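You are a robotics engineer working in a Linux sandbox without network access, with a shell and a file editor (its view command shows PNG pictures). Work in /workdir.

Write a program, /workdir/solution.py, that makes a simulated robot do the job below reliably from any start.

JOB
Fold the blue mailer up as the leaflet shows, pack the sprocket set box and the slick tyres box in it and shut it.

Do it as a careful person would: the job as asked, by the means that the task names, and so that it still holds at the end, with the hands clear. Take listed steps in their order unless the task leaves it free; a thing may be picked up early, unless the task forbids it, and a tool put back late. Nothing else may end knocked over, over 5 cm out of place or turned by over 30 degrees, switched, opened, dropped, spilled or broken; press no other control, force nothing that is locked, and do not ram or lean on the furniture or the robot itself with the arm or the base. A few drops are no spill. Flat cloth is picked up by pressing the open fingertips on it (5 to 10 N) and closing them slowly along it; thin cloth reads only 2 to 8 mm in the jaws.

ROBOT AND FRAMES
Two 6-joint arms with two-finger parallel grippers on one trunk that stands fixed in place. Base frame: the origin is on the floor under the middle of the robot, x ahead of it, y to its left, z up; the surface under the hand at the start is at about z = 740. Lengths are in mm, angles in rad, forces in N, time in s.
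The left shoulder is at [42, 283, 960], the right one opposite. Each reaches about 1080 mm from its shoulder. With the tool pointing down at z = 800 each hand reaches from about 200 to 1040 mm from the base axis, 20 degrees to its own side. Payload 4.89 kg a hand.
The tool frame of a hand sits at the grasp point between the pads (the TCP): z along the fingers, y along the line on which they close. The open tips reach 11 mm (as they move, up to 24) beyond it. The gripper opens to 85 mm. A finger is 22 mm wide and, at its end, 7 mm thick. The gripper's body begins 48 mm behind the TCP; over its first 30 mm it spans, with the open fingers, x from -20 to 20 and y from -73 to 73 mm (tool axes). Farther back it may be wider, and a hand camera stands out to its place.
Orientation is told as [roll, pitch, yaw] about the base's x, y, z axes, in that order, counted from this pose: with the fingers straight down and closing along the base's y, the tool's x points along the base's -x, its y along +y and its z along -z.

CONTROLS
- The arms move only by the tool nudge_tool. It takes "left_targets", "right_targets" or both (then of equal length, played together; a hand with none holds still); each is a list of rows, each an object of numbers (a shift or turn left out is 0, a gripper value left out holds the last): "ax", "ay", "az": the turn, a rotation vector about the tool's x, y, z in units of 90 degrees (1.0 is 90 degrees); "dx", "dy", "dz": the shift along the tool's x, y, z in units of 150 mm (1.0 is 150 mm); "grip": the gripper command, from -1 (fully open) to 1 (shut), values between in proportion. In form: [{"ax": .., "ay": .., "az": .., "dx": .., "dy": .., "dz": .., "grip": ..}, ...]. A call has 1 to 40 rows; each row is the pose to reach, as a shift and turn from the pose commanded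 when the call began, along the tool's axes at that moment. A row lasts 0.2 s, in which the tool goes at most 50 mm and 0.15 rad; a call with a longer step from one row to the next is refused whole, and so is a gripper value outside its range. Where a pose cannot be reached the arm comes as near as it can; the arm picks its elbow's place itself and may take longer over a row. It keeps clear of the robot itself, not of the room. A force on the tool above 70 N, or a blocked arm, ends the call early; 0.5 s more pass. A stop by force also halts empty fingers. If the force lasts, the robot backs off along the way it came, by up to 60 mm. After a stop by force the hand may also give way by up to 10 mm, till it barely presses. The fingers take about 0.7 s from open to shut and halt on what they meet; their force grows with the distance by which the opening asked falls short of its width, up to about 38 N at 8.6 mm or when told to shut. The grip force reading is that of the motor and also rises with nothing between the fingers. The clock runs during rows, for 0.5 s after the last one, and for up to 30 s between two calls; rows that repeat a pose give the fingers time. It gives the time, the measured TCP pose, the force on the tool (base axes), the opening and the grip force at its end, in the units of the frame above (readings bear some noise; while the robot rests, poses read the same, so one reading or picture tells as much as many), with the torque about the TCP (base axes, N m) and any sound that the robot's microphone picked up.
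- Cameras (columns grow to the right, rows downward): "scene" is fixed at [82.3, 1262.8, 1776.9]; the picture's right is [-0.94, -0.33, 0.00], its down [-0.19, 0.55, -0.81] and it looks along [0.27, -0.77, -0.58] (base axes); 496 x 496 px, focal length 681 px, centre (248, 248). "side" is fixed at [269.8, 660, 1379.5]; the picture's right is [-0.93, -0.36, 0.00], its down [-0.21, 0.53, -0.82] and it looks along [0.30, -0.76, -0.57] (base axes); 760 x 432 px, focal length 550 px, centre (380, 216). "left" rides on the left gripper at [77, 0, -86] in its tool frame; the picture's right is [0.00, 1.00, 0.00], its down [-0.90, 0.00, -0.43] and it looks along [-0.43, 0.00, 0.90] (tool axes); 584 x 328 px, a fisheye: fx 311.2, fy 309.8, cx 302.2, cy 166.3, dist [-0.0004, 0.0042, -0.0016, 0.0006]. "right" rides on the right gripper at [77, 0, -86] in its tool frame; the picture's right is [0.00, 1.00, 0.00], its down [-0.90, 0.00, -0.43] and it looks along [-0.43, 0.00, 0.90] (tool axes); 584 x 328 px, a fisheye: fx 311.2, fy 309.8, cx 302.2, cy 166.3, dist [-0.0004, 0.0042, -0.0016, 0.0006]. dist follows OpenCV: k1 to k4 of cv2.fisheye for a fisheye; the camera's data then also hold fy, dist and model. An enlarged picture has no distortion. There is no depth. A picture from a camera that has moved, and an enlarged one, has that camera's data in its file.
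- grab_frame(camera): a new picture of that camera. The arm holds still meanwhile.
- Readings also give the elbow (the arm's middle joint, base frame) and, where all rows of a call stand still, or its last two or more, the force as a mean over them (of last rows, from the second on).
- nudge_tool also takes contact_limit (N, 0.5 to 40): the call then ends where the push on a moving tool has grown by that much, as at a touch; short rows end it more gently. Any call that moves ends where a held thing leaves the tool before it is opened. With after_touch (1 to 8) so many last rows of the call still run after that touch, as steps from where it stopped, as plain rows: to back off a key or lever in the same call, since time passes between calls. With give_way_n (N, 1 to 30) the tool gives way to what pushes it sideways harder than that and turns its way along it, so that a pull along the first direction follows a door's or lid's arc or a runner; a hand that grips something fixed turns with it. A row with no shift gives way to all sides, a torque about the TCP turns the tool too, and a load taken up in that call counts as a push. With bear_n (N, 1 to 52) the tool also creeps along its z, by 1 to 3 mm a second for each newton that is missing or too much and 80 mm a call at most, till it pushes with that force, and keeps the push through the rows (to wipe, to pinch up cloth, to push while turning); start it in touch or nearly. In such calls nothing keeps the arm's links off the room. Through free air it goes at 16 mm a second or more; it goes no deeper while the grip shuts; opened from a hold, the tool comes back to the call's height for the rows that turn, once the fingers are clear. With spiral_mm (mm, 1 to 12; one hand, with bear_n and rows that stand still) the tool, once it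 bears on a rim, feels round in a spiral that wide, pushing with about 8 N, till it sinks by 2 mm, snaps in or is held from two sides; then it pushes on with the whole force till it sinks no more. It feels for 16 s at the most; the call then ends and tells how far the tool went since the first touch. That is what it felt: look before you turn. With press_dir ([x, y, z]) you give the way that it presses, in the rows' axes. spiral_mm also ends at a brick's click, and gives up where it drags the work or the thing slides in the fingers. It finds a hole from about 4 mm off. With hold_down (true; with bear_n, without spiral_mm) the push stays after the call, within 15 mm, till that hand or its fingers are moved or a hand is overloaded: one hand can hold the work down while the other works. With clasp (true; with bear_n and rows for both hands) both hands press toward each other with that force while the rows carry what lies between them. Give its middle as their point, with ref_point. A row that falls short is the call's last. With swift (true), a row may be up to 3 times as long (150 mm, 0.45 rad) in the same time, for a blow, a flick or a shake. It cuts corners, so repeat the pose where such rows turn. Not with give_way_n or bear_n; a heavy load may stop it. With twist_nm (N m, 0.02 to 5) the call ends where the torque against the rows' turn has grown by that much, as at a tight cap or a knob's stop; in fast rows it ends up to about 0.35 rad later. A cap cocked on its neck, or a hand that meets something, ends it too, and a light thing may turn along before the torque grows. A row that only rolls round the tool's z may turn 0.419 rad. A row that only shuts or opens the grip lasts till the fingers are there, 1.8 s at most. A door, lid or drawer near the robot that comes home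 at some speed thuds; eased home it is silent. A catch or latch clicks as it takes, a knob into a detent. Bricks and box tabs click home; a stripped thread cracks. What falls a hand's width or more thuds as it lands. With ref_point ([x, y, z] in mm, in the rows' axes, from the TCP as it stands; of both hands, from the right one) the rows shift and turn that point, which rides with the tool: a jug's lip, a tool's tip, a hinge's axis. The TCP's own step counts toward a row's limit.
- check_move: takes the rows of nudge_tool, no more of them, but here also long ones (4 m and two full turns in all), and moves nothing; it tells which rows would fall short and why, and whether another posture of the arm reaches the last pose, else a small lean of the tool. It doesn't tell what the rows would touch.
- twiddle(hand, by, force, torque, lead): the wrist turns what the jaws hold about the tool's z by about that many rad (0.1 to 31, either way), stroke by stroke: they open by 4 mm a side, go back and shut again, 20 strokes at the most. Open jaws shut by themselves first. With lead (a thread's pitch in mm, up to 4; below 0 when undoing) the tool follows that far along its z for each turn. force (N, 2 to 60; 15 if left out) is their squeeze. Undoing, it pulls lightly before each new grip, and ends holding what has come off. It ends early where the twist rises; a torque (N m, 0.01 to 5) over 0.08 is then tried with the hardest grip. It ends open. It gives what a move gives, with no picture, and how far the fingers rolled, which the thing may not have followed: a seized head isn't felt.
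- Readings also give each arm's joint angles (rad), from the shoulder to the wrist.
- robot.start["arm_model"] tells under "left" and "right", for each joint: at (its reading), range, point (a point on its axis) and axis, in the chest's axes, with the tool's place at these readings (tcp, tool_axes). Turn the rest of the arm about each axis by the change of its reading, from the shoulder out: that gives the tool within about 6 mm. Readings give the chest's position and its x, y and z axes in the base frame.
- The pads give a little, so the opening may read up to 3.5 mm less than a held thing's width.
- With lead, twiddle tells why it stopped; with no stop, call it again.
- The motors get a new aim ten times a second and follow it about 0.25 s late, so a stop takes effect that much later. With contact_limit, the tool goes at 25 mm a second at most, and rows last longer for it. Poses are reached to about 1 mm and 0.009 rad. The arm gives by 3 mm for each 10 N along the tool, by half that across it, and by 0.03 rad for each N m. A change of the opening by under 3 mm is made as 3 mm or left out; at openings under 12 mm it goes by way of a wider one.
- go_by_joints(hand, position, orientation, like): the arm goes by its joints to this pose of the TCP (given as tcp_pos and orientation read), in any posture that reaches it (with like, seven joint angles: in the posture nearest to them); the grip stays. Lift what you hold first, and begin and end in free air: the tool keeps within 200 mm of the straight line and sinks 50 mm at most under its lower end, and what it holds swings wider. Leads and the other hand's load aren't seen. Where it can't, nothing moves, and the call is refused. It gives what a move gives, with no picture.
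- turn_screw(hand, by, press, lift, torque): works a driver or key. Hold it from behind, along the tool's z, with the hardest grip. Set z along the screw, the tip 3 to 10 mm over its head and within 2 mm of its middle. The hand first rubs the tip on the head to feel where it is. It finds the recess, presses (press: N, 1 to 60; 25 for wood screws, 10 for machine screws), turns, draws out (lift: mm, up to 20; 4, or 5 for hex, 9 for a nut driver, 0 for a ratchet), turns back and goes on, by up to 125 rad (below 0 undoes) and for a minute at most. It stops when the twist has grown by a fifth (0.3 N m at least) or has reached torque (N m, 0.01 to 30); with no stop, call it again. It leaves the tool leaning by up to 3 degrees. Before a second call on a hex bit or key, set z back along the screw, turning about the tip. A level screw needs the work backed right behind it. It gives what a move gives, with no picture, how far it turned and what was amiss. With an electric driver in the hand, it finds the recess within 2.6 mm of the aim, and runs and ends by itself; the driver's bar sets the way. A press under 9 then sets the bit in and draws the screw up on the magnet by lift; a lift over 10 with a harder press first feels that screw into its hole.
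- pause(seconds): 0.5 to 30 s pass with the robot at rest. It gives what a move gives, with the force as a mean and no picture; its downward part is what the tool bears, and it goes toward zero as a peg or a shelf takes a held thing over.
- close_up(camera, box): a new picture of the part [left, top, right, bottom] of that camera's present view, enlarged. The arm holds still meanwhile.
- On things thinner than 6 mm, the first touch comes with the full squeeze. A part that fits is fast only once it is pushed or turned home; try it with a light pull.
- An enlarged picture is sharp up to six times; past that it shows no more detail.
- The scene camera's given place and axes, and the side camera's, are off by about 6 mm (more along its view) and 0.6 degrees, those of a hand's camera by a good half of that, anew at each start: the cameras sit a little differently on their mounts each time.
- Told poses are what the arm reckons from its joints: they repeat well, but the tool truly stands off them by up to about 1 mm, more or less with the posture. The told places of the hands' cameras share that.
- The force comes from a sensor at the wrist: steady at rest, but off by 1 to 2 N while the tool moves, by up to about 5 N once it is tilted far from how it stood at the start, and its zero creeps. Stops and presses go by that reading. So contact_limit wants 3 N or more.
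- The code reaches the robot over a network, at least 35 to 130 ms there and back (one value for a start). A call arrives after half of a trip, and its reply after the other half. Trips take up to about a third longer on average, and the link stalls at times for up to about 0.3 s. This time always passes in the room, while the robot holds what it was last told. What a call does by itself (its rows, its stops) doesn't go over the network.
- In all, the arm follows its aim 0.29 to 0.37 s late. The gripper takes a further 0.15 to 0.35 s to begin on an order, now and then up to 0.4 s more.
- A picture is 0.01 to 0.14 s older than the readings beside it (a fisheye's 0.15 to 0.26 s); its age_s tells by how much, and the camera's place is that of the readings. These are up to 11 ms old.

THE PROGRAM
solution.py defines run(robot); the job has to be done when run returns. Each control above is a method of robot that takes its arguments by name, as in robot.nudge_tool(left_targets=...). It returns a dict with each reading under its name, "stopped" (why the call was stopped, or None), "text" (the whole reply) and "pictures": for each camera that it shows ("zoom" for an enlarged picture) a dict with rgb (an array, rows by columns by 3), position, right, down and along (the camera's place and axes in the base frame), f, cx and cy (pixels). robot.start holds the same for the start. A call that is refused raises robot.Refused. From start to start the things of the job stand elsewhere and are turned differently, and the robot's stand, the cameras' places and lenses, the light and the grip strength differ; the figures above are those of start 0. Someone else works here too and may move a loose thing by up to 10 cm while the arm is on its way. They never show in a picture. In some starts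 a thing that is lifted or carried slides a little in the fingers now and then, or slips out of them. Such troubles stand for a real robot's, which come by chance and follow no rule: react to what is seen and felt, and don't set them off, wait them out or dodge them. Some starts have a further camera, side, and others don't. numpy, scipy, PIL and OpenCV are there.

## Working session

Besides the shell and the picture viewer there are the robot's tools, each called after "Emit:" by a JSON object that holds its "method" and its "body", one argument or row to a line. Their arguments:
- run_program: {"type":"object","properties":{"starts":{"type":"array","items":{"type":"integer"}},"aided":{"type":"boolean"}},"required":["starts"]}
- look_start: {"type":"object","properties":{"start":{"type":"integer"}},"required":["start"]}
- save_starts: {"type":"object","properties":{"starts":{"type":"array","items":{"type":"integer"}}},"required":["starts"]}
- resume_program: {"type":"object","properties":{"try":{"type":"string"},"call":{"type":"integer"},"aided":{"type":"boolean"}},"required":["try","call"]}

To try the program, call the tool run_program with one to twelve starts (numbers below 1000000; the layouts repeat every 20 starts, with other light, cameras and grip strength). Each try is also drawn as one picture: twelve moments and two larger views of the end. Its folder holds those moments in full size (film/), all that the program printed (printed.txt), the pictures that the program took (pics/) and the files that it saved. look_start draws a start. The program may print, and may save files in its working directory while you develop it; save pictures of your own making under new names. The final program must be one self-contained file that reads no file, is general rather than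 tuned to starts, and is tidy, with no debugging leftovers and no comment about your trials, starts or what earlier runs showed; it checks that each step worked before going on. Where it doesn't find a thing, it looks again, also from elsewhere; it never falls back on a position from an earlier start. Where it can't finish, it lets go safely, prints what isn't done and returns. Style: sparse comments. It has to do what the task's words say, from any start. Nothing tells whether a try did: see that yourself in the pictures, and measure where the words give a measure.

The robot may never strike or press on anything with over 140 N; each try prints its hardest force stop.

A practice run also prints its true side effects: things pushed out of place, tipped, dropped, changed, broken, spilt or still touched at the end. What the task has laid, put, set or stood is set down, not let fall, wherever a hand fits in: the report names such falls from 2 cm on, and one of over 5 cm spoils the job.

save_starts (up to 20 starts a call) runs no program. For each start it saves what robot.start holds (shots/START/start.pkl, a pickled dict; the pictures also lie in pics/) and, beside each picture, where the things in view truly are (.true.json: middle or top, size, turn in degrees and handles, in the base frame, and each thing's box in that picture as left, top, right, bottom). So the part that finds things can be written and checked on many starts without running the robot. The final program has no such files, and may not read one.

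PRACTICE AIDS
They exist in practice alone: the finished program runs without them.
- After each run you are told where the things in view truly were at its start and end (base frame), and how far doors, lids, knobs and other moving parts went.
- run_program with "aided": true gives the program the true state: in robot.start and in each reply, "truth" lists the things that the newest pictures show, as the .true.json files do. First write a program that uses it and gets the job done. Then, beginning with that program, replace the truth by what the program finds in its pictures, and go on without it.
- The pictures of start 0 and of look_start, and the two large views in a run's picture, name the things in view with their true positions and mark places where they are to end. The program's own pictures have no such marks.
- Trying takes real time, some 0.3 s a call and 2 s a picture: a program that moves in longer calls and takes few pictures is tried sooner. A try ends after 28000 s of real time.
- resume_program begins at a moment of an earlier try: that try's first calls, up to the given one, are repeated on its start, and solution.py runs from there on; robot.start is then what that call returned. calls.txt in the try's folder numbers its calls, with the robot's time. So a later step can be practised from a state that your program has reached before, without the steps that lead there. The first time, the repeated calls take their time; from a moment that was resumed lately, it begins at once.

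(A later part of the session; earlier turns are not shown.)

```bash
cd /workdir && cat dev/b_see.py; cat dev/stat.sh
```

```text
def span(u0, u1, v0, v1):
    return [(u0, v0), (u1, v0), (u1, v1), (u0, v1)]


def dense(outline):
    p = np.array(outline, float)
    legs = [np.linspace(a, b, max(1, round(np.linalg.norm(b - a) / 5)), endpoint=False) for a, b in zip(p, np.roll(p, -1, 0))]
    return np.pad(np.vstack(legs), ((0, 0), (0, 1)))


def blank():
    """For each panel: its parent, a point on its crease, the axis that folds it up and its outline."""
    def both(half):
        return half + [(-u, v) for u, v in half[::-1]]
    panels = {'base': (None, 51.5 * V, -U, span(-83.2, 83.2, -51.5, 51.5)),
              'front wall': ('base', -51.5 * V, -U, both([(80.5, -51.5), (80.5, -114), (11, -114), (8, -106), (3, -103)])),
              'back wall': ('base', 51.5 * V, U, span(-80.5, 80.5, 51.5, 114.5)),
              'lid': ('back wall', 114.5 * V, U, span(-72, 72, 114.5, 214)),
              'tuck flap': ('lid', 214 * V, U, both([(67, 214), (67, 248), (64, 259), (56, 267), (45, 270)]))}
    ear_shape = [(80, 54.5), (123, 54.5), (127, 59), (127, 96), (102, 111), (80, 112)]
    for s in (-1, 1):
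        side = hand(s) + ' '
        for name, parent, u, outline in (
                ('front ear', 'front wall', 80, [(u, -v) for u, v in ear_shape]),
                ('back ear', 'back wall', 80, ear_shape),
                ('wing', 'lid', 72, [(72, 117), (82, 119), (95, 126), (110, 140), (125, 159), (125, 188), (72, 207)]),
                ('outer wall', 'base', 83.2, span(83.2, 146.3, -53, 53)),
                ('wall top', side + 'outer wall', 146.3, span(146.3, 153, -49, 49)),
                ('inner wall', side + 'wall top', 153, [(153, -49), (213.7, -45.5), (213.7, 45.5), (153, 49)])):
            panels[side + name] = parent, s * u * U, -s * V, [(s * u, v) for u, v in outline]
    return {name: (*panel[:3], dense(panel[3])) for name, panel in panels.items()}


PANELS = blank()


def mailer_faces(pose, angles, eye):
    """The outline of each panel's face toward the eye."""
    placed, faces = {None: (rot(W, pose[2]), vec(pose[0], pose[1], TABLE_Z + 1.5))}, []
    for name, (parent, point, axis, outline) in PANELS.items():
        R, p = placed[parent]
        if angles.get(name):
            R, p = R @ rot(axis, angles[name]), p + R @ point
            p = p - R @ point
        placed[name] = R, p
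        faces.append(outline @ R.T + p + 1.5 * R[:, 2] * np.tanh((eye - p - R @ outline[0]) @ R[:, 2] / 20))
    return faces


def box_faces(pose, size, floor):
    ring = np.array(span(-.5, .5, -.5, .5)) * size[:2] @ rot(W, pose[2])[:2, :2].T + pose[:2]
    low, top = (np.c_[ring, [TABLE_Z + floor + z] * 4] for z in (0, size[2]))
    return [top] + [np.array([low[k - 1], low[k], top[k], top[k - 1]]) for k in range(4)]


def shadow(points, eye):
    """Where the lines of sight through the points meet the table."""
    return eye[:2] + (points - eye)[:, :2] * ((eye[2] - TABLE_Z) / (eye[2] - points[:, 2:]))


class View:
    """A hand camera's picture, laid onto the table's plane and sorted by colour."""
    MM, N = 1.5, 660

    def __init__(self, picture, mount, middle):
        self.picture, self.mount, self.corner = picture, mount, np.array(middle[:2]) - self.MM * self.N / 2
        self.eye, self.axes = self.camera(mount)
        self.grid = np.stack(np.meshgrid(*[np.arange(self.N) * self.MM] * 2), -1) + self.corner
        q = self.rays(self.grid)
        r = np.hypot(q[..., 0], q[..., 1]) + 1e-9
        t = np.arctan2(r, q[..., 2])
        if picture.get('model') == 'fisheye':
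            t = t * np.polyval([*picture['dist'][::-1], 1], t * t)
        else:
            t = np.tan(np.minimum(t, 1.5))
        x = picture['cx'] - .5 + picture['f'] * t * q[..., 0] / r
        y = picture['cy'] - .5 + picture.get('fy', picture['f']) * t * q[..., 1] / r
        rgb = picture['rgb'].astype(np.float32)
        self.seen = (x > 1) & (y > 1) & (x < rgb.shape[1] - 2) & (y < rgb.shape[0] - 2)
        warm = self.warmth(rgb)
        wood = np.median(rgb[(warm > .08) & (warm < .42) & (rgb[..., 1] > 50)], 0)
        rgb = cv2.remap(rgb * np.float32(vec(200, 165, 120) / wood), np.float32(x), np.float32(y), cv2.INTER_LINEAR)
        rgb = cv2.GaussianBlur(rgb, (0, 0), .8)
        warm = self.warmth(rgb)
        self.blue = self.seen & (warm < -.07)
        self.yellow = self.seen & (warm > .35) & (rgb[..., 1] > .66 * rgb[..., 0])
        self.wood = self.seen & (warm > .13) & ~self.yellow
        self.white = self.seen & (abs(warm - .03) < .1) & (rgb[..., 1] > 85)

    @staticmethod
    def warmth(rgb):
        return (rgb[..., 0] - rgb[..., 2]) / (rgb[..., 0] + rgb[..., 2] + 20)

    def camera(self, mount):
        axes = np.c_[self.picture['right'], self.picture['down'], self.picture['along']]
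        return self.picture['position'] + axes @ mount[:3], axes @ Rotation.from_rotvec(np.radians(mount[3:])).as_matrix()

    def rays(self, xy):
        return (np.insert(xy, 2, TABLE_Z, -1) - self.eye) @ self.axes

    def rim(self):
        """Lines of sight to the places where blue ends on the table."""
        blue = cv2.morphologyEx(np.uint8(self.blue), cv2.MORPH_OPEN, np.ones((3, 3)))
        edge = cv2.morphologyEx(blue, cv2.MORPH_GRADIENT, cv2.getStructuringElement(cv2.MORPH_CROSS, (3, 3))) > 0
        return self.rays(self.grid[edge & (cv2.dilate(np.uint8(self.wood), np.ones((7, 7))) > 0)][::3])

    def draw(self, faces):
        mask = np.zeros((self.N, self.N), np.uint8)
        for face in faces:
            cv2.fillPoly(mask, [np.int32((shadow(face, self.eye) - self.corner) / self.MM * 16)], 1, shift=4)
        return mask

    def slide(self, score, shape, reach, coarse=1):
        """The sum of score under the shape, for each shift of it up to reach."""
        x, y, w, h = cv2.boundingRect(np.uint8(shape != 0))
        k = int(reach / self.MM / coarse) * coarse
        w, h = w + -w % coarse, h + -h % coarse
        parts = np.pad(score, (k, k + coarse))[y:y + h + 2 * k, x:x + w + 2 * k], np.pad(shape, (0, coarse))[y:y + h, x:x + w]
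        parts = [cv2.resize(np.float32(p), None, fx=1 / coarse, fy=1 / coarse, interpolation=cv2.INTER_AREA) for p in parts]
        return cv2.matchTemplate(*parts, cv2.TM_CCORR) * coarse ** 2


def search(views, scores, shape, pose, reach, turns, coarse):
    """The shift and turn of the pose at which the shape gathers the highest score."""
    best = -np.inf, pose
    for turn in turns:
        tried = pose + W * turn
        total = sum(v.slide(score, shape(v, tried), reach, coarse) for v, score in zip(views, scores))
        _, top, _, at = cv2.minMaxLoc(cv2.GaussianBlur(total, (0, 0), 1))
        if top > best[0]:
            best = top, tried + vec(*(np.array(at) - len(total) // 2) * View.MM * coarse, 0)
    return best


def settle(views, model, start, spread, gates):
    """Fits x so that the outline of model(x) = (pose, angles, each view's mount) lies on the blue rims."""
    rims = [v.rim() for v in views]

    def laid(x):
        pose, angles, mounts = model(x)
        for view, rim, mount in zip(views, rims, mounts):
            eye, axes = view.camera(mount)
            yield shadow(eye + rim @ axes.T, eye), mailer_faces(pose, angles, eye), eye

    def pair(view, seen, faces, eye, gate):
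        outlines, mask = [shadow(f, eye) for f in faces], view.draw(faces)
        along = np.vstack([np.roll(o, -1, 0) - np.roll(o, 1, 0) for o in outlines])
        normals, points = along[:, ::-1] * (1, -1) / (np.linalg.norm(along, axis=1)[:, None] + 1e-9), np.vstack(outlines)
        sides = [np.clip(np.rint((points + normals * d - view.corner) / view.MM), 0, view.N - 1).astype(int) for d in (-3, 3)]
        outer = np.flatnonzero(mask[sides[0][:, 1], sides[0][:, 0]] != mask[sides[1][:, 1], sides[1][:, 0]])
        distance, nearest = cKDTree(points[outer]).query(seen)
        near = np.flatnonzero(distance < gate + 2)
        return near, outer[nearest[near]], normals[outer[nearest[near]]]

    def gaps(x):
        return np.concatenate([((seen[i] - shadow(np.vstack(faces)[j], eye)) * n).sum(1)
                               for (seen, faces, eye), (i, j, n) in zip(laid(x), pairs)])
    x, prior = np.array(start, float), np.diag(40 / np.square(spread))
    for gate in gates:
        pairs = [pair(view, *lay, gate) for view, lay in zip(views, laid(x))]
        r = gaps(x)
        J = np.array([gaps(x + d) - r for d in np.eye(len(x)) * .01]) / .01
        weighted = J / (1 + (3 * r / gate) ** 2)
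        x = x - np.linalg.solve(weighted @ J.T + prior, weighted @ r + prior @ (x - start))
    return x


def fit_mailer(views, pose, angles, reach=130, turns=range(-35, 36, 7)):
    """Gives the blue area that the fit explains, the share that it gets wrong, the pose and the angles."""
    scores = [1.15 * v.blue - .85 * v.wood - .15 * v.seen for v in views]
    free = ('front wall', 'back wall', 'lid', 'tuck flap')
    angles = {**dict.fromkeys(free, 0), **angles}

    def gain(angles):
        return sum(score[v.draw(mailer_faces(pose, angles, v.eye)) > 0].sum() for v, score in zip(views, scores))

    def shape(view, p):
        return view.draw(mailer_faces(p, angles, view.eye))
    pose = search(views, scores, shape, pose, reach, turns, 3)[1]
    if angles['back wall'] > 40:
        for panel, most in (('back wall', 20), ('lid', 8), ('back wall', 8)):
            angles = max(({**angles, panel: angles[panel] + d} for d in range(-most, most + 1, 4)), key=gain)
            pose = search(views, scores, shape, pose, 24, (-3, 0, 3), 2)[1]

    def model(x):
        return x[:3], {**angles, **dict(zip(free, x[3:]))}, [v.mount for v in views]
    x = settle(views, model, [*pose, *[angles[k] for k in free]], [50, 50, 20, 5, 5, 5, 5], (20, 14, 10, 7, 5, 4, 4))
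    pose, angles = model(x)[:2]
    right, wrong = 1, 0
    for view in views:
        mask = shape(view, pose)
        right += view.blue[mask > 0].sum()
        wrong += view.wood[mask > 0].sum() + view.blue[cv2.dilate(mask, np.ones((41, 41))) > mask].sum()
    return gain(angles) * View.MM ** 2, wrong / right, pose, angles


def fit_box(views, name, pose, reach, floor=0):
    """Gives how well the box stands out from what is round it (up to 1), and its pose."""
    colour, size = BOXES[name]

    def shape(view, p):
        inside = view.draw(box_faces(p, size, floor))
        ring = cv2.dilate(inside, np.ones((11, 11))) - inside
        return inside / max(inside.sum(), 1) - ring / max(ring.sum(), 1)
    scores = [np.maximum(cv2.morphologyEx(np.uint8(getattr(v, colour)), cv2.MORPH_CLOSE, np.ones((9, 9))),
                         .5 * ~(v.wood | v.blue | v.yellow)) for v in views]
    for reach, turns, coarse in ((reach, range(-90, 90, 15), 3), (24, range(-12, 13, 4), 2), (8, (-3, -1.5, 0, 1.5, 3), 1)):
        score, pose = search(views, scores, shape, pose, reach, turns, coarse)
    return score / len(views), pose
#!/bin/bash
# dev/stat.sh TRY : troubles, retries and the end state of each start of a try
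date; for d in /workdir/runs/$1*; do echo "${d##*/} steps $(grep -c '^==' $d/log.txt) seats $(grep -c '^seat' $d/log.txt) sq $(grep -c '^squeeze' $d/log.txt) | $(grep -E '^[A-Z][a-z].*:|not done|folded, packed|^!' $d/log.txt | grep -v -e 'heard: click' -e 'held thing left the tool; the' | sed 's/The mailer is folded, packed and shut./OK/' | cut -c1-130 | tr '\n' '|') $(grep -i -A3 traceback $d/printed.txt | tail -1)"; done
```

Emit:
{"method": "run_program", "body": {
  "starts": [100,121,142,163,184,205,226,247,268,289,310,331]
}}

```text
start 100: the program ran to its end; ended at 538 s after 248 calls; force stops 0; side effects: none; picture: runs/039_start100/film.png
truly, at the start (base frame, mm): blue mailer middle [454.0, -42.0, 741.0], turned -62.0 degrees; sprocket set box middle [603.0, 250.0, 749.0], turned -1.0 degrees; blue mailer inside top [457.0, -40.0, 743.0], turned -62.0 degrees; slick tyres box middle [504.0, -317.0, 749.0], turned -33.0 degrees; blue mailer left lid wing middle [554.0, 119.0, 741.0], turned to 0.0 degrees (shut 90.0, open 0.0); blue mailer tuck flap middle [667.0, 72.0, 741.0], turned to -0.0 degrees (shut 90.0, open 0.0); mailer leaflet middle [871.0, 94.0, 873.0], turned -90.0 degrees; blue mailer lid middle [599.0, 36.0, 741.0], turned to -0.0 degrees (shut 90.0, open 0.0); blue mailer left back ear middle [477.0, 87.0, 741.0], turned to 0.0 degrees (shut 90.0, open 0.0); blue mailer back wall middle [527.0, -3.0, 741.0], turned to -0.0 degrees (shut 90.0, open 0.0); blue mailer right lid wing middle [644.0, -48.0, 741.0], turned to 0.0 degrees (shut 90.0, open 0.0); blue mailer right inner wall middle [541.0, -204.0, 741.0], turned to -0.0 degrees (shut 90.0, open 0.0); blue mailer right wall top middle [525.0, -174.0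, 741.0], turned to -0.0 degrees (shut 90.0, open 0.0); blue mailer left outer wall middle [399.0, 59.0, 741.0], turned to -0.0 degrees (shut 90.0, open 0.0); blue mailer left wall top middle [383.0, 90.0, 741.0], turned to -0.0 degrees (shut 90.0, open 0.0); blue mailer left inner wall middle [367.0, 120.0, 741.0], turned to -0.0 degrees (shut 90.0, open 0.0)
truly, at the end (base frame, mm): blue mailer middle [416.0, -14.0, 741.0], turned -90.0 degrees; sprocket set box middle [422.0, -50.0, 752.0], turned 5.0 degrees; blue mailer inside top [420.0, -14.0, 743.0], turned -90.0 degrees; slick tyres box middle [418.0, 18.0, 752.0], turned 0.0 degrees; blue mailer right wall top middle [416.0, -95.0, 804.0], turned to 94.0 degrees (shut 90.0, open 0.0); blue mailer left wall top middle [415.0, 66.0, 804.0], turned to 93.1 degrees (shut 90.0, open 0.0); blue mailer left back ear middle [443.0, 66.0, 771.0], turned to 89.5 degrees (shut 90.0, open 0.0); blue mailer right back ear middle [444.0, -94.0, 771.0], turned to 89.6 degrees (shut 90.0, open 0.0); blue mailer right outer wall middle [416.0, -98.0, 773.0], turned to 89.6 degrees (shut 90.0, open 0.0); blue mailer left outer wall middle [415.0, 69.0, 773.0], turned to 89.6 degrees (shut 90.0, open 0.0); blue mailer right lid wing middle [418.0, -85.0, 779.0], turned to 93.9 degrees (shut 90.0, open 0.0); blue mailer left lid wing middle [417.0, 56.0, 779.0], turned to 93.3 degrees (shut 90.0, open 0.0); blue mailer right inner wall middle [416.0, -91.0, 773.0], turned to 85.3 degrees (shut 90.0, open 0.0); blue mailer left inner wall middle [415.0, 62.0, 773.0], turned to 86.2 degrees (shut 90.0, open 0.0); blue mailer right front ear middle [387.0, -95.0, 772.0], turned to 89.7 degrees (shut 90.0, open 0.0); blue mailer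 left front ear middle [386.0, 65.0, 772.0], turned to 89.4 degrees (shut 90.0, open 0.0)
truly, parts that move: blue mailer left lid wing turns from 90 (shut) to 0 (open) degrees: 0 at the start, -0.3 to 161 on the way, 93.3 at the end; blue mailer tuck flap turns from 90 (shut) to 0 (open) degrees: -0 at the start, -0 to 124.9 on the way, 88.2 at the end; blue mailer lid turns from 90 (shut) to 0 (open) degrees: -0 at the start, -5 to 91.4 on the way, 91.4 at the end; blue mailer left back ear turns from 90 (shut) to 0 (open) degrees: 0 at the start, -15.4 to 156.8 on the way, 89.5 at the end; blue mailer back wall turns from 90 (shut) to 0 (open) degrees: -0 at the start, -0 to 143.5 on the way, 91.2 at the end; blue mailer right lid wing turns from 90 (shut) to 0 (open) degrees: 0 at the start, 0 to 161.3 on the way, 93.9 at the end; blue mailer right inner wall turns from 90 (shut) to 0 (open) degrees: -0 at the start, -0 to 108.4 on the way, 85.3 at the end; blue mailer right wall top turns from 90 (shut) to 0 (open) degrees: -0 at the start, -1.6 to 98 on the way, 94 at the end

start 121: the program ran to its end; ended at 529 s after 249 calls; force stops 0; side effects: none; picture: runs/039_start121/film.png
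truly, at the start (base frame, mm): blue mailer middle [550.0, -61.0, 741.0], turned -54.0 degrees; sprocket set box middle [548.0, 304.0, 749.0], turned 30.0 degrees; blue mailer inside top [553.0, -59.0, 743.0], turned -54.0 degrees; slick tyres box middle [570.0, -358.0, 749.0], turned -126.0 degrees; blue mailer left lid wing middle [627.0, 113.0, 741.0], turned to 0.0 degrees (shut 90.0, open 0.0); blue mailer right inner wall middle [658.0, -209.0, 741.0], turned to -0.0 degrees (shut 90.0, open 0.0); blue mailer tuck flap middle [745.0, 82.0, 741.0], turned to -0.0 degrees (shut 90.0, open 0.0); blue mailer right wall top middle [638.0, -182.0, 741.0], turned to -0.0 degrees (shut 90.0, open 0.0); blue mailer right outer wall middle [618.0, -154.0, 741.0], turned to -0.0 degrees (shut 90.0, open 0.0); blue mailer right front ear middle [544.0, -192.0, 741.0], turned to -0.0 degrees (shut 90.0, open 0.0); blue mailer lid middle [683.0, 36.0, 741.0], turned to -0.0 degrees (shut 90.0, open 0.0); blue mailer left back ear middle [555.0, 70.0, 741.0], turned to 0.0 degrees (shut 90.0, open 0.0); blue mailer right back ear middle [676.0, -96.0, 741.0], turned to 0.0 degrees (shut 90.0, open 0.0); mailer leaflet middle [946.0, 40.0, 873.0], turned -80.0 degrees; blue mailer back wall middle [617.0, -12.0, 741.0], turned to -0.0 degrees (shut 90.0, open 0.0); blue mailer right lid wing middle [739.0, -41.0, 741.0], turned to 0.0 degrees (shut 90.0, open 0.0)
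truly, at the end (base frame, mm): blue mailer middle [505.0, -51.0, 741.0], turned -86.0 degrees; sprocket set box middle [510.0, -86.0, 752.0], turned 5.0 degrees; blue mailer inside top [509.0, -51.0, 743.0], turned -86.0 degrees; slick tyres box middle [502.0, -17.0, 752.0], turned -177.0 degrees; blue mailer right wall top middle [510.0, -131.0, 804.0], turned to 94.0 degrees (shut 90.0, open 0.0); blue mailer left wall top middle [500.0, 29.0, 804.0], turned to 93.3 degrees (shut 90.0, open 0.0); blue mailer right lid wing middle [509.0, -122.0, 782.0], turned to 93.7 degrees (shut 90.0, open 0.0); blue mailer right outer wall middle [510.0, -135.0, 773.0], turned to 89.6 degrees (shut 90.0, open 0.0); blue mailer left back ear middle [528.0, 30.0, 771.0], turned to 89.5 degrees (shut 90.0, open 0.0); blue mailer right back ear middle [538.0, -129.0, 771.0], turned to 89.9 degrees (shut 90.0, open 0.0); blue mailer left lid wing middle [501.0, 19.0, 782.0], turned to 93.2 degrees (shut 90.0, open 0.0); blue mailer left outer wall middle [500.0, 32.0, 773.0], turned to 89.6 degrees (shut 90.0, open 0.0); blue mailer right inner wall middle [510.0, -128.0, 773.0], turned to 85.3 degrees (shut 90.0, open 0.0); blue mailer left inner wall middle [500.0, 25.0, 773.0], turned to 86.0 degrees (shut 90.0, open 0.0); blue mailer right front ear middle [481.0, -133.0, 772.0], turned to 89.6 degrees (shut 90.0, open 0.0); blue mailer left front ear middle [471.0, 27.0, 772.0], turned to 89.4 degrees (shut 90.0, open 0.0)
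truly, parts that move: blue mailer left lid wing turns from 90 (shut) to 0 (open) degrees: 0 at the start, -0.1 to 160.7 on the way, 93.2 at the end; blue mailer right inner wall turns from 90 (shut) to 0 (open) degrees: -0 at the start, -0 to 109.9 on the way, 85.3 at the end; blue mailer tuck flap turns from 90 (shut) to 0 (open) degrees: -0 at the start, -0 to 122 on the way, 91.5 at the end; blue mailer right wall top turns from 90 (shut) to 0 (open) degrees: -0 at the start, -1.2 to 97.6 on the way, 94 at the end; blue mailer right outer wall turns from 90 (shut) to 0 (open) degrees: -0 at the start, -0 to 90.4 on the way, 89.6 at the end; blue mailer right front ear turns from 90 (shut) to 0 (open) degrees: -0 at the start, -45.1 to 156.8 on the way, 89.6 at the end; blue mailer lid turns from 90 (shut) to 0 (open) degrees: -0 at the start, -4.9 to 88.1 on the way, 88.1 at the end; blue mailer left back ear turns from 90 (shut) to 0 (open) degrees: 0 at the start, -18 to 150.3 on the way, 89.5 at the end

start 142: the program ran to its end; ended at 521 s after 249 calls; force stops 0; side effects: none; picture: runs/039_start142/film.png
truly, at the start (base frame, mm): blue mailer middle [433.0, -8.0, 741.0], turned -147.0 degrees; sprocket set box middle [470.0, 252.0, 749.0], turned 11.0 degrees; blue mailer inside top [435.0, -11.0, 743.0], turned -147.0 degrees; slick tyres box middle [507.0, -419.0, 749.0], turned 58.0 degrees; blue mailer left inner wall middle [588.0, 91.0, 741.0], turned to -0.0 degrees (shut 90.0, open 0.0); blue mailer left wall top middle [559.0, 73.0, 741.0], turned to -0.0 degrees (shut 90.0, open 0.0); blue mailer left front ear middle [475.0, 116.0, 741.0], turned to -0.0 degrees (shut 90.0, open 0.0); blue mailer left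 outer wall middle [530.0, 54.0, 741.0], turned to -0.0 degrees (shut 90.0, open 0.0); blue mailer right lid wing middle [441.0, -198.0, 741.0], turned to 0.0 degrees (shut 90.0, open 0.0); blue mailer tuck flap middle [563.0, -212.0, 741.0], turned to -0.0 degrees (shut 90.0, open 0.0); blue mailer left back ear middle [563.0, -21.0, 741.0], turned to 0.0 degrees (shut 90.0, open 0.0); blue mailer lid middle [521.0, -147.0, 741.0], turned to -0.0 degrees (shut 90.0, open 0.0); blue mailer front wall middle [388.0, 62.0, 741.0], turned to 0.0 degrees (shut 90.0, open 0.0); blue mailer right back ear middle [390.0, -132.0, 741.0], turned to 0.0 degrees (shut 90.0, open 0.0); blue mailer back wall middle [478.0, -78.0, 741.0], turned to -0.0 degrees (shut 90.0, open 0.0); mailer leaflet middle [864.0, 0.0, 873.0], turned -108.0 degrees
truly, at the end (base frame, mm): blue mailer middle [409.0, -22.0, 741.0], turned -91.0 degrees; sprocket set box middle [411.0, -56.0, 752.0], turned 0.0 degrees; slick tyres box middle [412.0, 13.0, 752.0], turned -2.0 degrees; blue mailer right wall top middle [407.0, -102.0, 804.0], turned to 93.6 degrees (shut 90.0, open 0.0); blue mailer left wall top middle [410.0, 58.0, 804.0], turned to 93.9 degrees (shut 90.0, open 0.0); blue mailer right back ear middle [436.0, -102.0, 771.0], turned to 89.5 degrees (shut 90.0, open 0.0); blue mailer right outer wall middle [407.0, -105.0, 773.0], turned to 89.6 degrees (shut 90.0, open 0.0); blue mailer left back ear middle [438.0, 58.0, 771.0], turned to 89.5 degrees (shut 90.0, open 0.0); blue mailer left outer wall middle [410.0, 62.0, 773.0], turned to 89.6 degrees (shut 90.0, open 0.0); blue mailer right lid wing middle [409.0, -92.0, 779.0], turned to 93.7 degrees (shut 90.0, open 0.0);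 blue mailer left lid wing middle [411.0, 49.0, 779.0], turned to 92.9 degrees (shut 90.0, open 0.0); blue mailer right inner wall middle [407.0, -98.0, 773.0], turned to 85.7 degrees (shut 90.0, open 0.0); blue mailer left inner wall middle [410.0, 55.0, 773.0], turned to 85.5 degrees (shut 90.0, open 0.0); blue mailer right front ear middle [378.0, -101.0, 772.0], turned to 89.4 degrees (shut 90.0, open 0.0); blue mailer left front ear middle [381.0, 59.0, 772.0], turned to 89.6 degrees (shut 90.0, open 0.0); blue mailer lid middle [409.0, -22.0, 802.0], turned to 91.4 degrees (shut 90.0, open 0.0)
truly, parts that move: blue mailer left inner wall turns from 90 (shut) to 0 (open) degrees: -0 at the start, -0 to 109.2 on the way, 85.5 at the end; blue mailer left wall top turns from 90 (shut) to 0 (open) degrees: -0 at the start, -1.3 to 96.9 on the way, 93.9 at the end; blue mailer left front ear turns from 90 (shut) to 0 (open) degrees: -0 at the start, -33.3 to 157.7 on the way, 89.6 at the end; blue mailer left outer wall turns from 90 (shut) to 0 (open) degrees: -0 at the start, -0 to 90.5 on the way, 89.6 at the end; blue mailer right lid wing turns from 90 (shut) to 0 (open) degrees: 0 at the start, -0.3 to 161.2 on the way, 93.7 at the end; blue mailer tuck flap turns from 90 (shut) to 0 (open) degrees: -0 at the start, -0 to 124.7 on the way, 88.2 at the end; blue mailer left back ear turns from 90 (shut) to 0 (open) degrees: 0 at the start, -15.7 to 159.3 on the way, 89.5 at the end; blue mailer lid turns from 90 (shut) to 0 (open) degrees: -0 at the start, -4.9 to 91.4 on the way, 91.4 at the end

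start 163: the program ran to its end; ended at 560 s after 250 calls; force stops 0; side effects: none; picture: runs/039_start163/film.png
truly, at the start (base frame, mm): blue mailer middle [460.0, 57.0, 741.0], turned -100.0 degrees; sprocket set box middle [528.0, 359.0, 749.0], turned 138.0 degrees; blue mailer inside top [464.0, 56.0, 743.0], turned -100.0 degrees; slick tyres box middle [587.0, -302.0, 749.0], turned -169.0 degrees; blue mailer right back ear middle [523.0, -58.0, 741.0], turned to 0.0 degrees (shut 90.0, open 0.0); blue mailer right lid wing middle [606.0, -64.0, 741.0], turned to 0.0 degrees (shut 90.0, open 0.0); blue mailer right inner wall middle [429.0, -124.0, 741.0], turned to -0.0 degrees (shut 90.0, open 0.0); blue mailer right wall top middle [435.0, -91.0, 741.0], turned to -0.0 degrees (shut 90.0, open 0.0); blue mailer right outer wall middle [441.0, -57.0, 741.0], turned to -0.0 degrees (shut 90.0, open 0.0); blue mailer left inner wall middle [491.0, 238.0, 741.0], turned to -0.0 degrees (shut 90.0, open 0.0); blue mailer left wall top middle [485.0, 205.0, 741.0], turned to -0.0 degrees (shut 90.0, open 0.0); blue mailer left back ear middle [558.0, 144.0, 741.0], turned to 0.0 degrees (shut 90.0, open 0.0); blue mailer left lid wing middle [638.0, 123.0, 741.0], turned to 0.0 degrees (shut 90.0, open 0.0); blue mailer left outer wall middle [479.0, 170.0, 741.0], turned to -0.0 degrees (shut 90.0, open 0.0); blue mailer back wall middle [542.0, 43.0, 741.0], turned to -0.0 degrees (shut 90.0, open 0.0); blue mailer lid middle [622.0, 29.0, 741.0], turned to -0.0 degrees (shut 90.0, open 0.0)
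truly, at the end (base frame, mm): blue mailer middle [445.0, -2.0, 741.0], turned -92.0 degrees; sprocket set box middle [447.0, -36.0, 752.0], turned 179.0 degrees; blue mailer inside top [449.0, -2.0, 743.0], turned -92.0 degrees; slick tyres box middle [448.0, 33.0, 752.0], turned 178.0 degrees; blue mailer right wall top middle [443.0, -82.0, 804.0], turned to 93.2 degrees (shut 90.0, open 0.0); blue mailer left wall top middle [447.0, 79.0, 804.0], turned to 93.4 degrees (shut 90.0, open 0.0); blue mailer right back ear middle [471.0, -82.0, 771.0], turned to 89.5 degrees (shut 90.0, open 0.0); blue mailer right outer wall middle [443.0, -85.0, 773.0], turned to 89.6 degrees (shut 90.0, open 0.0); blue mailer left outer wall middle [448.0, 82.0, 773.0], turned to 89.6 degrees (shut 90.0, open 0.0); blue mailer right lid wing middle [444.0, -72.0, 779.0], turned to 94.3 degrees (shut 90.0, open 0.0); blue mailer left back ear middle [476.0, 77.0, 771.0], turned to 90.0 degrees (shut 90.0, open 0.0); blue mailer left lid wing middle [449.0, 69.0, 779.0], turned to 93.6 degrees (shut 90.0, open 0.0); blue mailer right inner wall middle [443.0, -78.0, 773.0], turned to 86.2 degrees (shut 90.0, open 0.0); blue mailer left inner wall middle [447.0, 75.0, 773.0], turned to 85.9 degrees (shut 90.0, open 0.0); blue mailer left front ear middle [418.0, 79.0, 772.0], turned to 89.7 degrees (shut 90.0, open 0.0); blue mailer right front ear middle [413.0, -81.0, 772.0], turned to 89.4 degrees (shut 90.0, open 0.0)
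truly, parts that move: blue mailer right back ear turns from 90 (shut) to 0 (open) degrees: 0 at the start, -23.6 to 149.8 on the way, 89.5 at the end; blue mailer right lid wing turns from 90 (shut) to 0 (open) degrees: 0 at the start, -0.2 to 162.4 on the way, 94.3 at the end; blue mailer right inner wall turns from 90 (shut) to 0 (open) degrees: -0 at the start, -0 to 109.3 on the way, 86.2 at the end; blue mailer right wall top turns from 90 (shut) to 0 (open) degrees: -0 at the start, -0 to 98.2 on the way, 93.2 at the end; blue mailer right outer wall turns from 90 (shut) to 0 (open) degrees: -0 at the start, -0 to 90.4 on the way, 89.6 at the end; blue mailer left inner wall turns from 90 (shut) to 0 (open) degrees: -0 at the start, -0 to 110.3 on the way, 85.9 at the end; blue mailer left wall top turns from 90 (shut) to 0 (open) degrees: -0 at the start, -1.6 to 97.8 on the way, 93.4 at the end; blue mailer left back ear turns from 90 (shut) to 0 (open) degrees: 0 at the start, -23.6 to 163.3 on the way, 90 at the end

start 184: the program ran to its end; ended at 540 s after 251 calls; force stops 0; side effects: none; picture: runs/039_start184/film.png
truly, at the start (base frame, mm): blue mailer middle [547.0, -3.0, 741.0], turned -89.0 degrees; sprocket set box middle [643.0, 288.0, 749.0], turned 131.0 degrees; blue mailer inside top [551.0, -3.0, 743.0], turned -89.0 degrees; slick tyres box middle [682.0, -243.0, 749.0], turned -27.0 degrees; blue mailer right inner wall middle [550.0, -187.0, 741.0], turned to -0.0 degrees (shut 90.0, open 0.0); blue mailer right wall top middle [549.0, -153.0, 741.0], turned to -0.0 degrees (shut 90.0, open 0.0); blue mailer right back ear middle [630.0, -104.0, 741.0], turned to 0.0 degrees (shut 90.0, open 0.0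); blue mailer right outer wall middle [549.0, -118.0, 741.0], turned to -0.0 degrees (shut 90.0, open 0.0); blue mailer right lid wing middle [713.0, -95.0, 741.0], turned to 0.0 degrees (shut 90.0, open 0.0); blue mailer left inner wall middle [544.0, 181.0, 741.0], turned to -0.0 degrees (shut 90.0, open 0.0); blue mailer left wall top middle [545.0, 147.0, 741.0], turned to -0.0 degrees (shut 90.0, open 0.0); blue mailer left back ear middle [627.0, 101.0, 741.0], turned to 0.0 degrees (shut 90.0, open 0.0); blue mailer left outer wall middle [545.0, 112.0, 741.0], turned to -0.0 degrees (shut 90.0, open 0.0); blue mailer left lid wing middle [710.0, 95.0, 741.0], turned to 0.0 degrees (shut 90.0, open 0.0); blue mailer right front ear middle [467.0, -107.0, 741.0], turned to -0.0 degrees (shut 90.0, open 0.0); orange club t-shirt middle [765.0, -584.0, 773.0], its own corners (two of the hem, then the upper outer ends) [[699.0, -587.0, 741.0], [755.0, -589.0, 741.0], [793.0, -683.0, 741.0], [707.0, -506.0, 746.0]], the middle of its top edge [847.0, -590.0, 742.0], 20% lying open
truly, at the end (base frame, mm): blue mailer middle [520.0, 20.0, 741.0], turned -89.0 degrees; sprocket set box middle [528.0, -15.0, 752.0], turned -175.0 degrees; blue mailer inside top [524.0, 20.0, 743.0], turned -89.0 degrees; slick tyres box middle [521.0, 53.0, 752.0], turned 1.0 degrees; blue mailer left wall top middle [519.0, 100.0, 804.0], turned to 93.3 degrees (shut 90.0, open 0.0); blue mailer right wall top middle [521.0, -60.0, 804.0], turned to 94.0 degrees (shut 90.0, open 0.0); blue mailer left back ear middle [547.0, 100.0, 771.0], turned to 89.5 degrees (shut 90.0, open 0.0); blue mailer left outer wall middle [519.0, 103.0, 773.0], turned to 89.6 degrees (shut 90.0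, open 0.0); blue mailer right back ear middle [549.0, -60.0, 771.0], turned to 89.7 degrees (shut 90.0, open 0.0); blue mailer right outer wall middle [521.0, -64.0, 773.0], turned to 89.6 degrees (shut 90.0, open 0.0); blue mailer left lid wing middle [521.0, 90.0, 779.0], turned to 93.6 degrees (shut 90.0, open 0.0); blue mailer right lid wing middle [522.0, -51.0, 779.0], turned to 92.9 degrees (shut 90.0, open 0.0); blue mailer left inner wall middle [519.0, 96.0, 773.0], turned to 86.0 degrees (shut 90.0, open 0.0); blue mailer right inner wall middle [521.0, -57.0, 773.0], turned to 85.3 degrees (shut 90.0, open 0.0); blue mailer left front ear middle [490.0, 100.0, 772.0], turned to 89.4 degrees (shut 90.0, open 0.0); blue mailer right front ear middle [491.0, -60.0, 772.0], turned to 89.7 degrees (shut 90.0, open 0.0)
truly, parts that move: blue mailer right inner wall turns from 90 (shut) to 0 (open) degrees: -0 at the start, -0 to 107.7 on the way, 85.3 at the end; blue mailer right wall top turns from 90 (shut) to 0 (open) degrees: -0 at the start, -1.6 to 97.7 on the way, 94 at the end; blue mailer right back ear turns from 90 (shut) to 0 (open) degrees: 0 at the start, -16.7 to 159.5 on the way, 89.7 at the end; blue mailer right outer wall turns from 90 (shut) to 0 (open) degrees: -0 at the start, -0.1 to 90.4 on the way, 89.6 at the end; blue mailer right lid wing turns from 90 (shut) to 0 (open) degrees: 0 at the start, -0.4 to 160.6 on the way, 92.9 at the end; blue mailer left inner wall turns from 90 (shut) to 0 (open) degrees: -0 at the start, -0 to 109.4 on the way, 86 at the end; blue mailer left wall top turns from 90 (shut) to 0 (open) degrees: -0 at the start, -0 to 98.4 on the way, 93.3 at the end; blue mailer left back ear turns from 90 (shut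) to 0 (open) degrees: 0 at the start, -16.7 to 154.7 on the way, 89.5 at the end

start 205: the program ran to its end; ended at 464 s after 215 calls; force stops 4, the hardest at 78 N; side effects: none; picture: runs/039_start205/film.png
truly, at the start (base frame, mm): blue mailer middle [534.0, 90.0, 741.0], turned -112.0 degrees; sprocket set box middle [636.0, 382.0, 749.0], turned -43.0 degrees; blue mailer inside top [538.0, 89.0, 743.0], turned -112.0 degrees; slick tyres box middle [626.0, -325.0, 749.0], turned 13.0 degrees; blue mailer left inner wall middle [603.0, 260.0, 741.0], turned to -0.0 degrees (shut 90.0, open 0.0); blue mailer left wall top middle [591.0, 229.0, 741.0], turned to -0.0 degrees (shut 90.0, open 0.0); blue mailer left outer wall middle [577.0, 197.0, 741.0], turned to -0.0 degrees (shut 90.0, open 0.0); blue mailer left front ear middle [497.0, 216.0, 741.0], turned to -0.0 degrees (shut 90.0, open 0.0); blue mailer right inner wall middle [465.0, -80.0, 741.0], turned to -0.0 degrees (shut 90.0, open 0.0); blue mailer right wall top middle [478.0, -49.0, 741.0], turned to -0.0 degrees (shut 90.0, open 0.0); blue mailer right back ear middle [571.0, -36.0, 741.0], turned to 0.0 degrees (shut 90.0, open 0.0); blue mailer left back ear middle [648.0, 154.0, 741.0], turned to 0.0 degrees (shut 90.0, open 0.0); blue mailer right outer wall middle [491.0, -16.0, 741.0], turned to -0.0 degrees (shut 90.0, open 0.0); blue mailer right lid wing middle [650.0, -60.0, 741.0], turned to 0.0 degrees (shut 90.0, open 0.0); blue mailer front wall middle [457.0, 121.0, 741.0], turned to 0.0 degrees (shut 90.0, open 0.0); blue mailer right front ear middle [420.0, 26.0, 741.0], turned to -0.0 degrees (shut 90.0, open 0.0)
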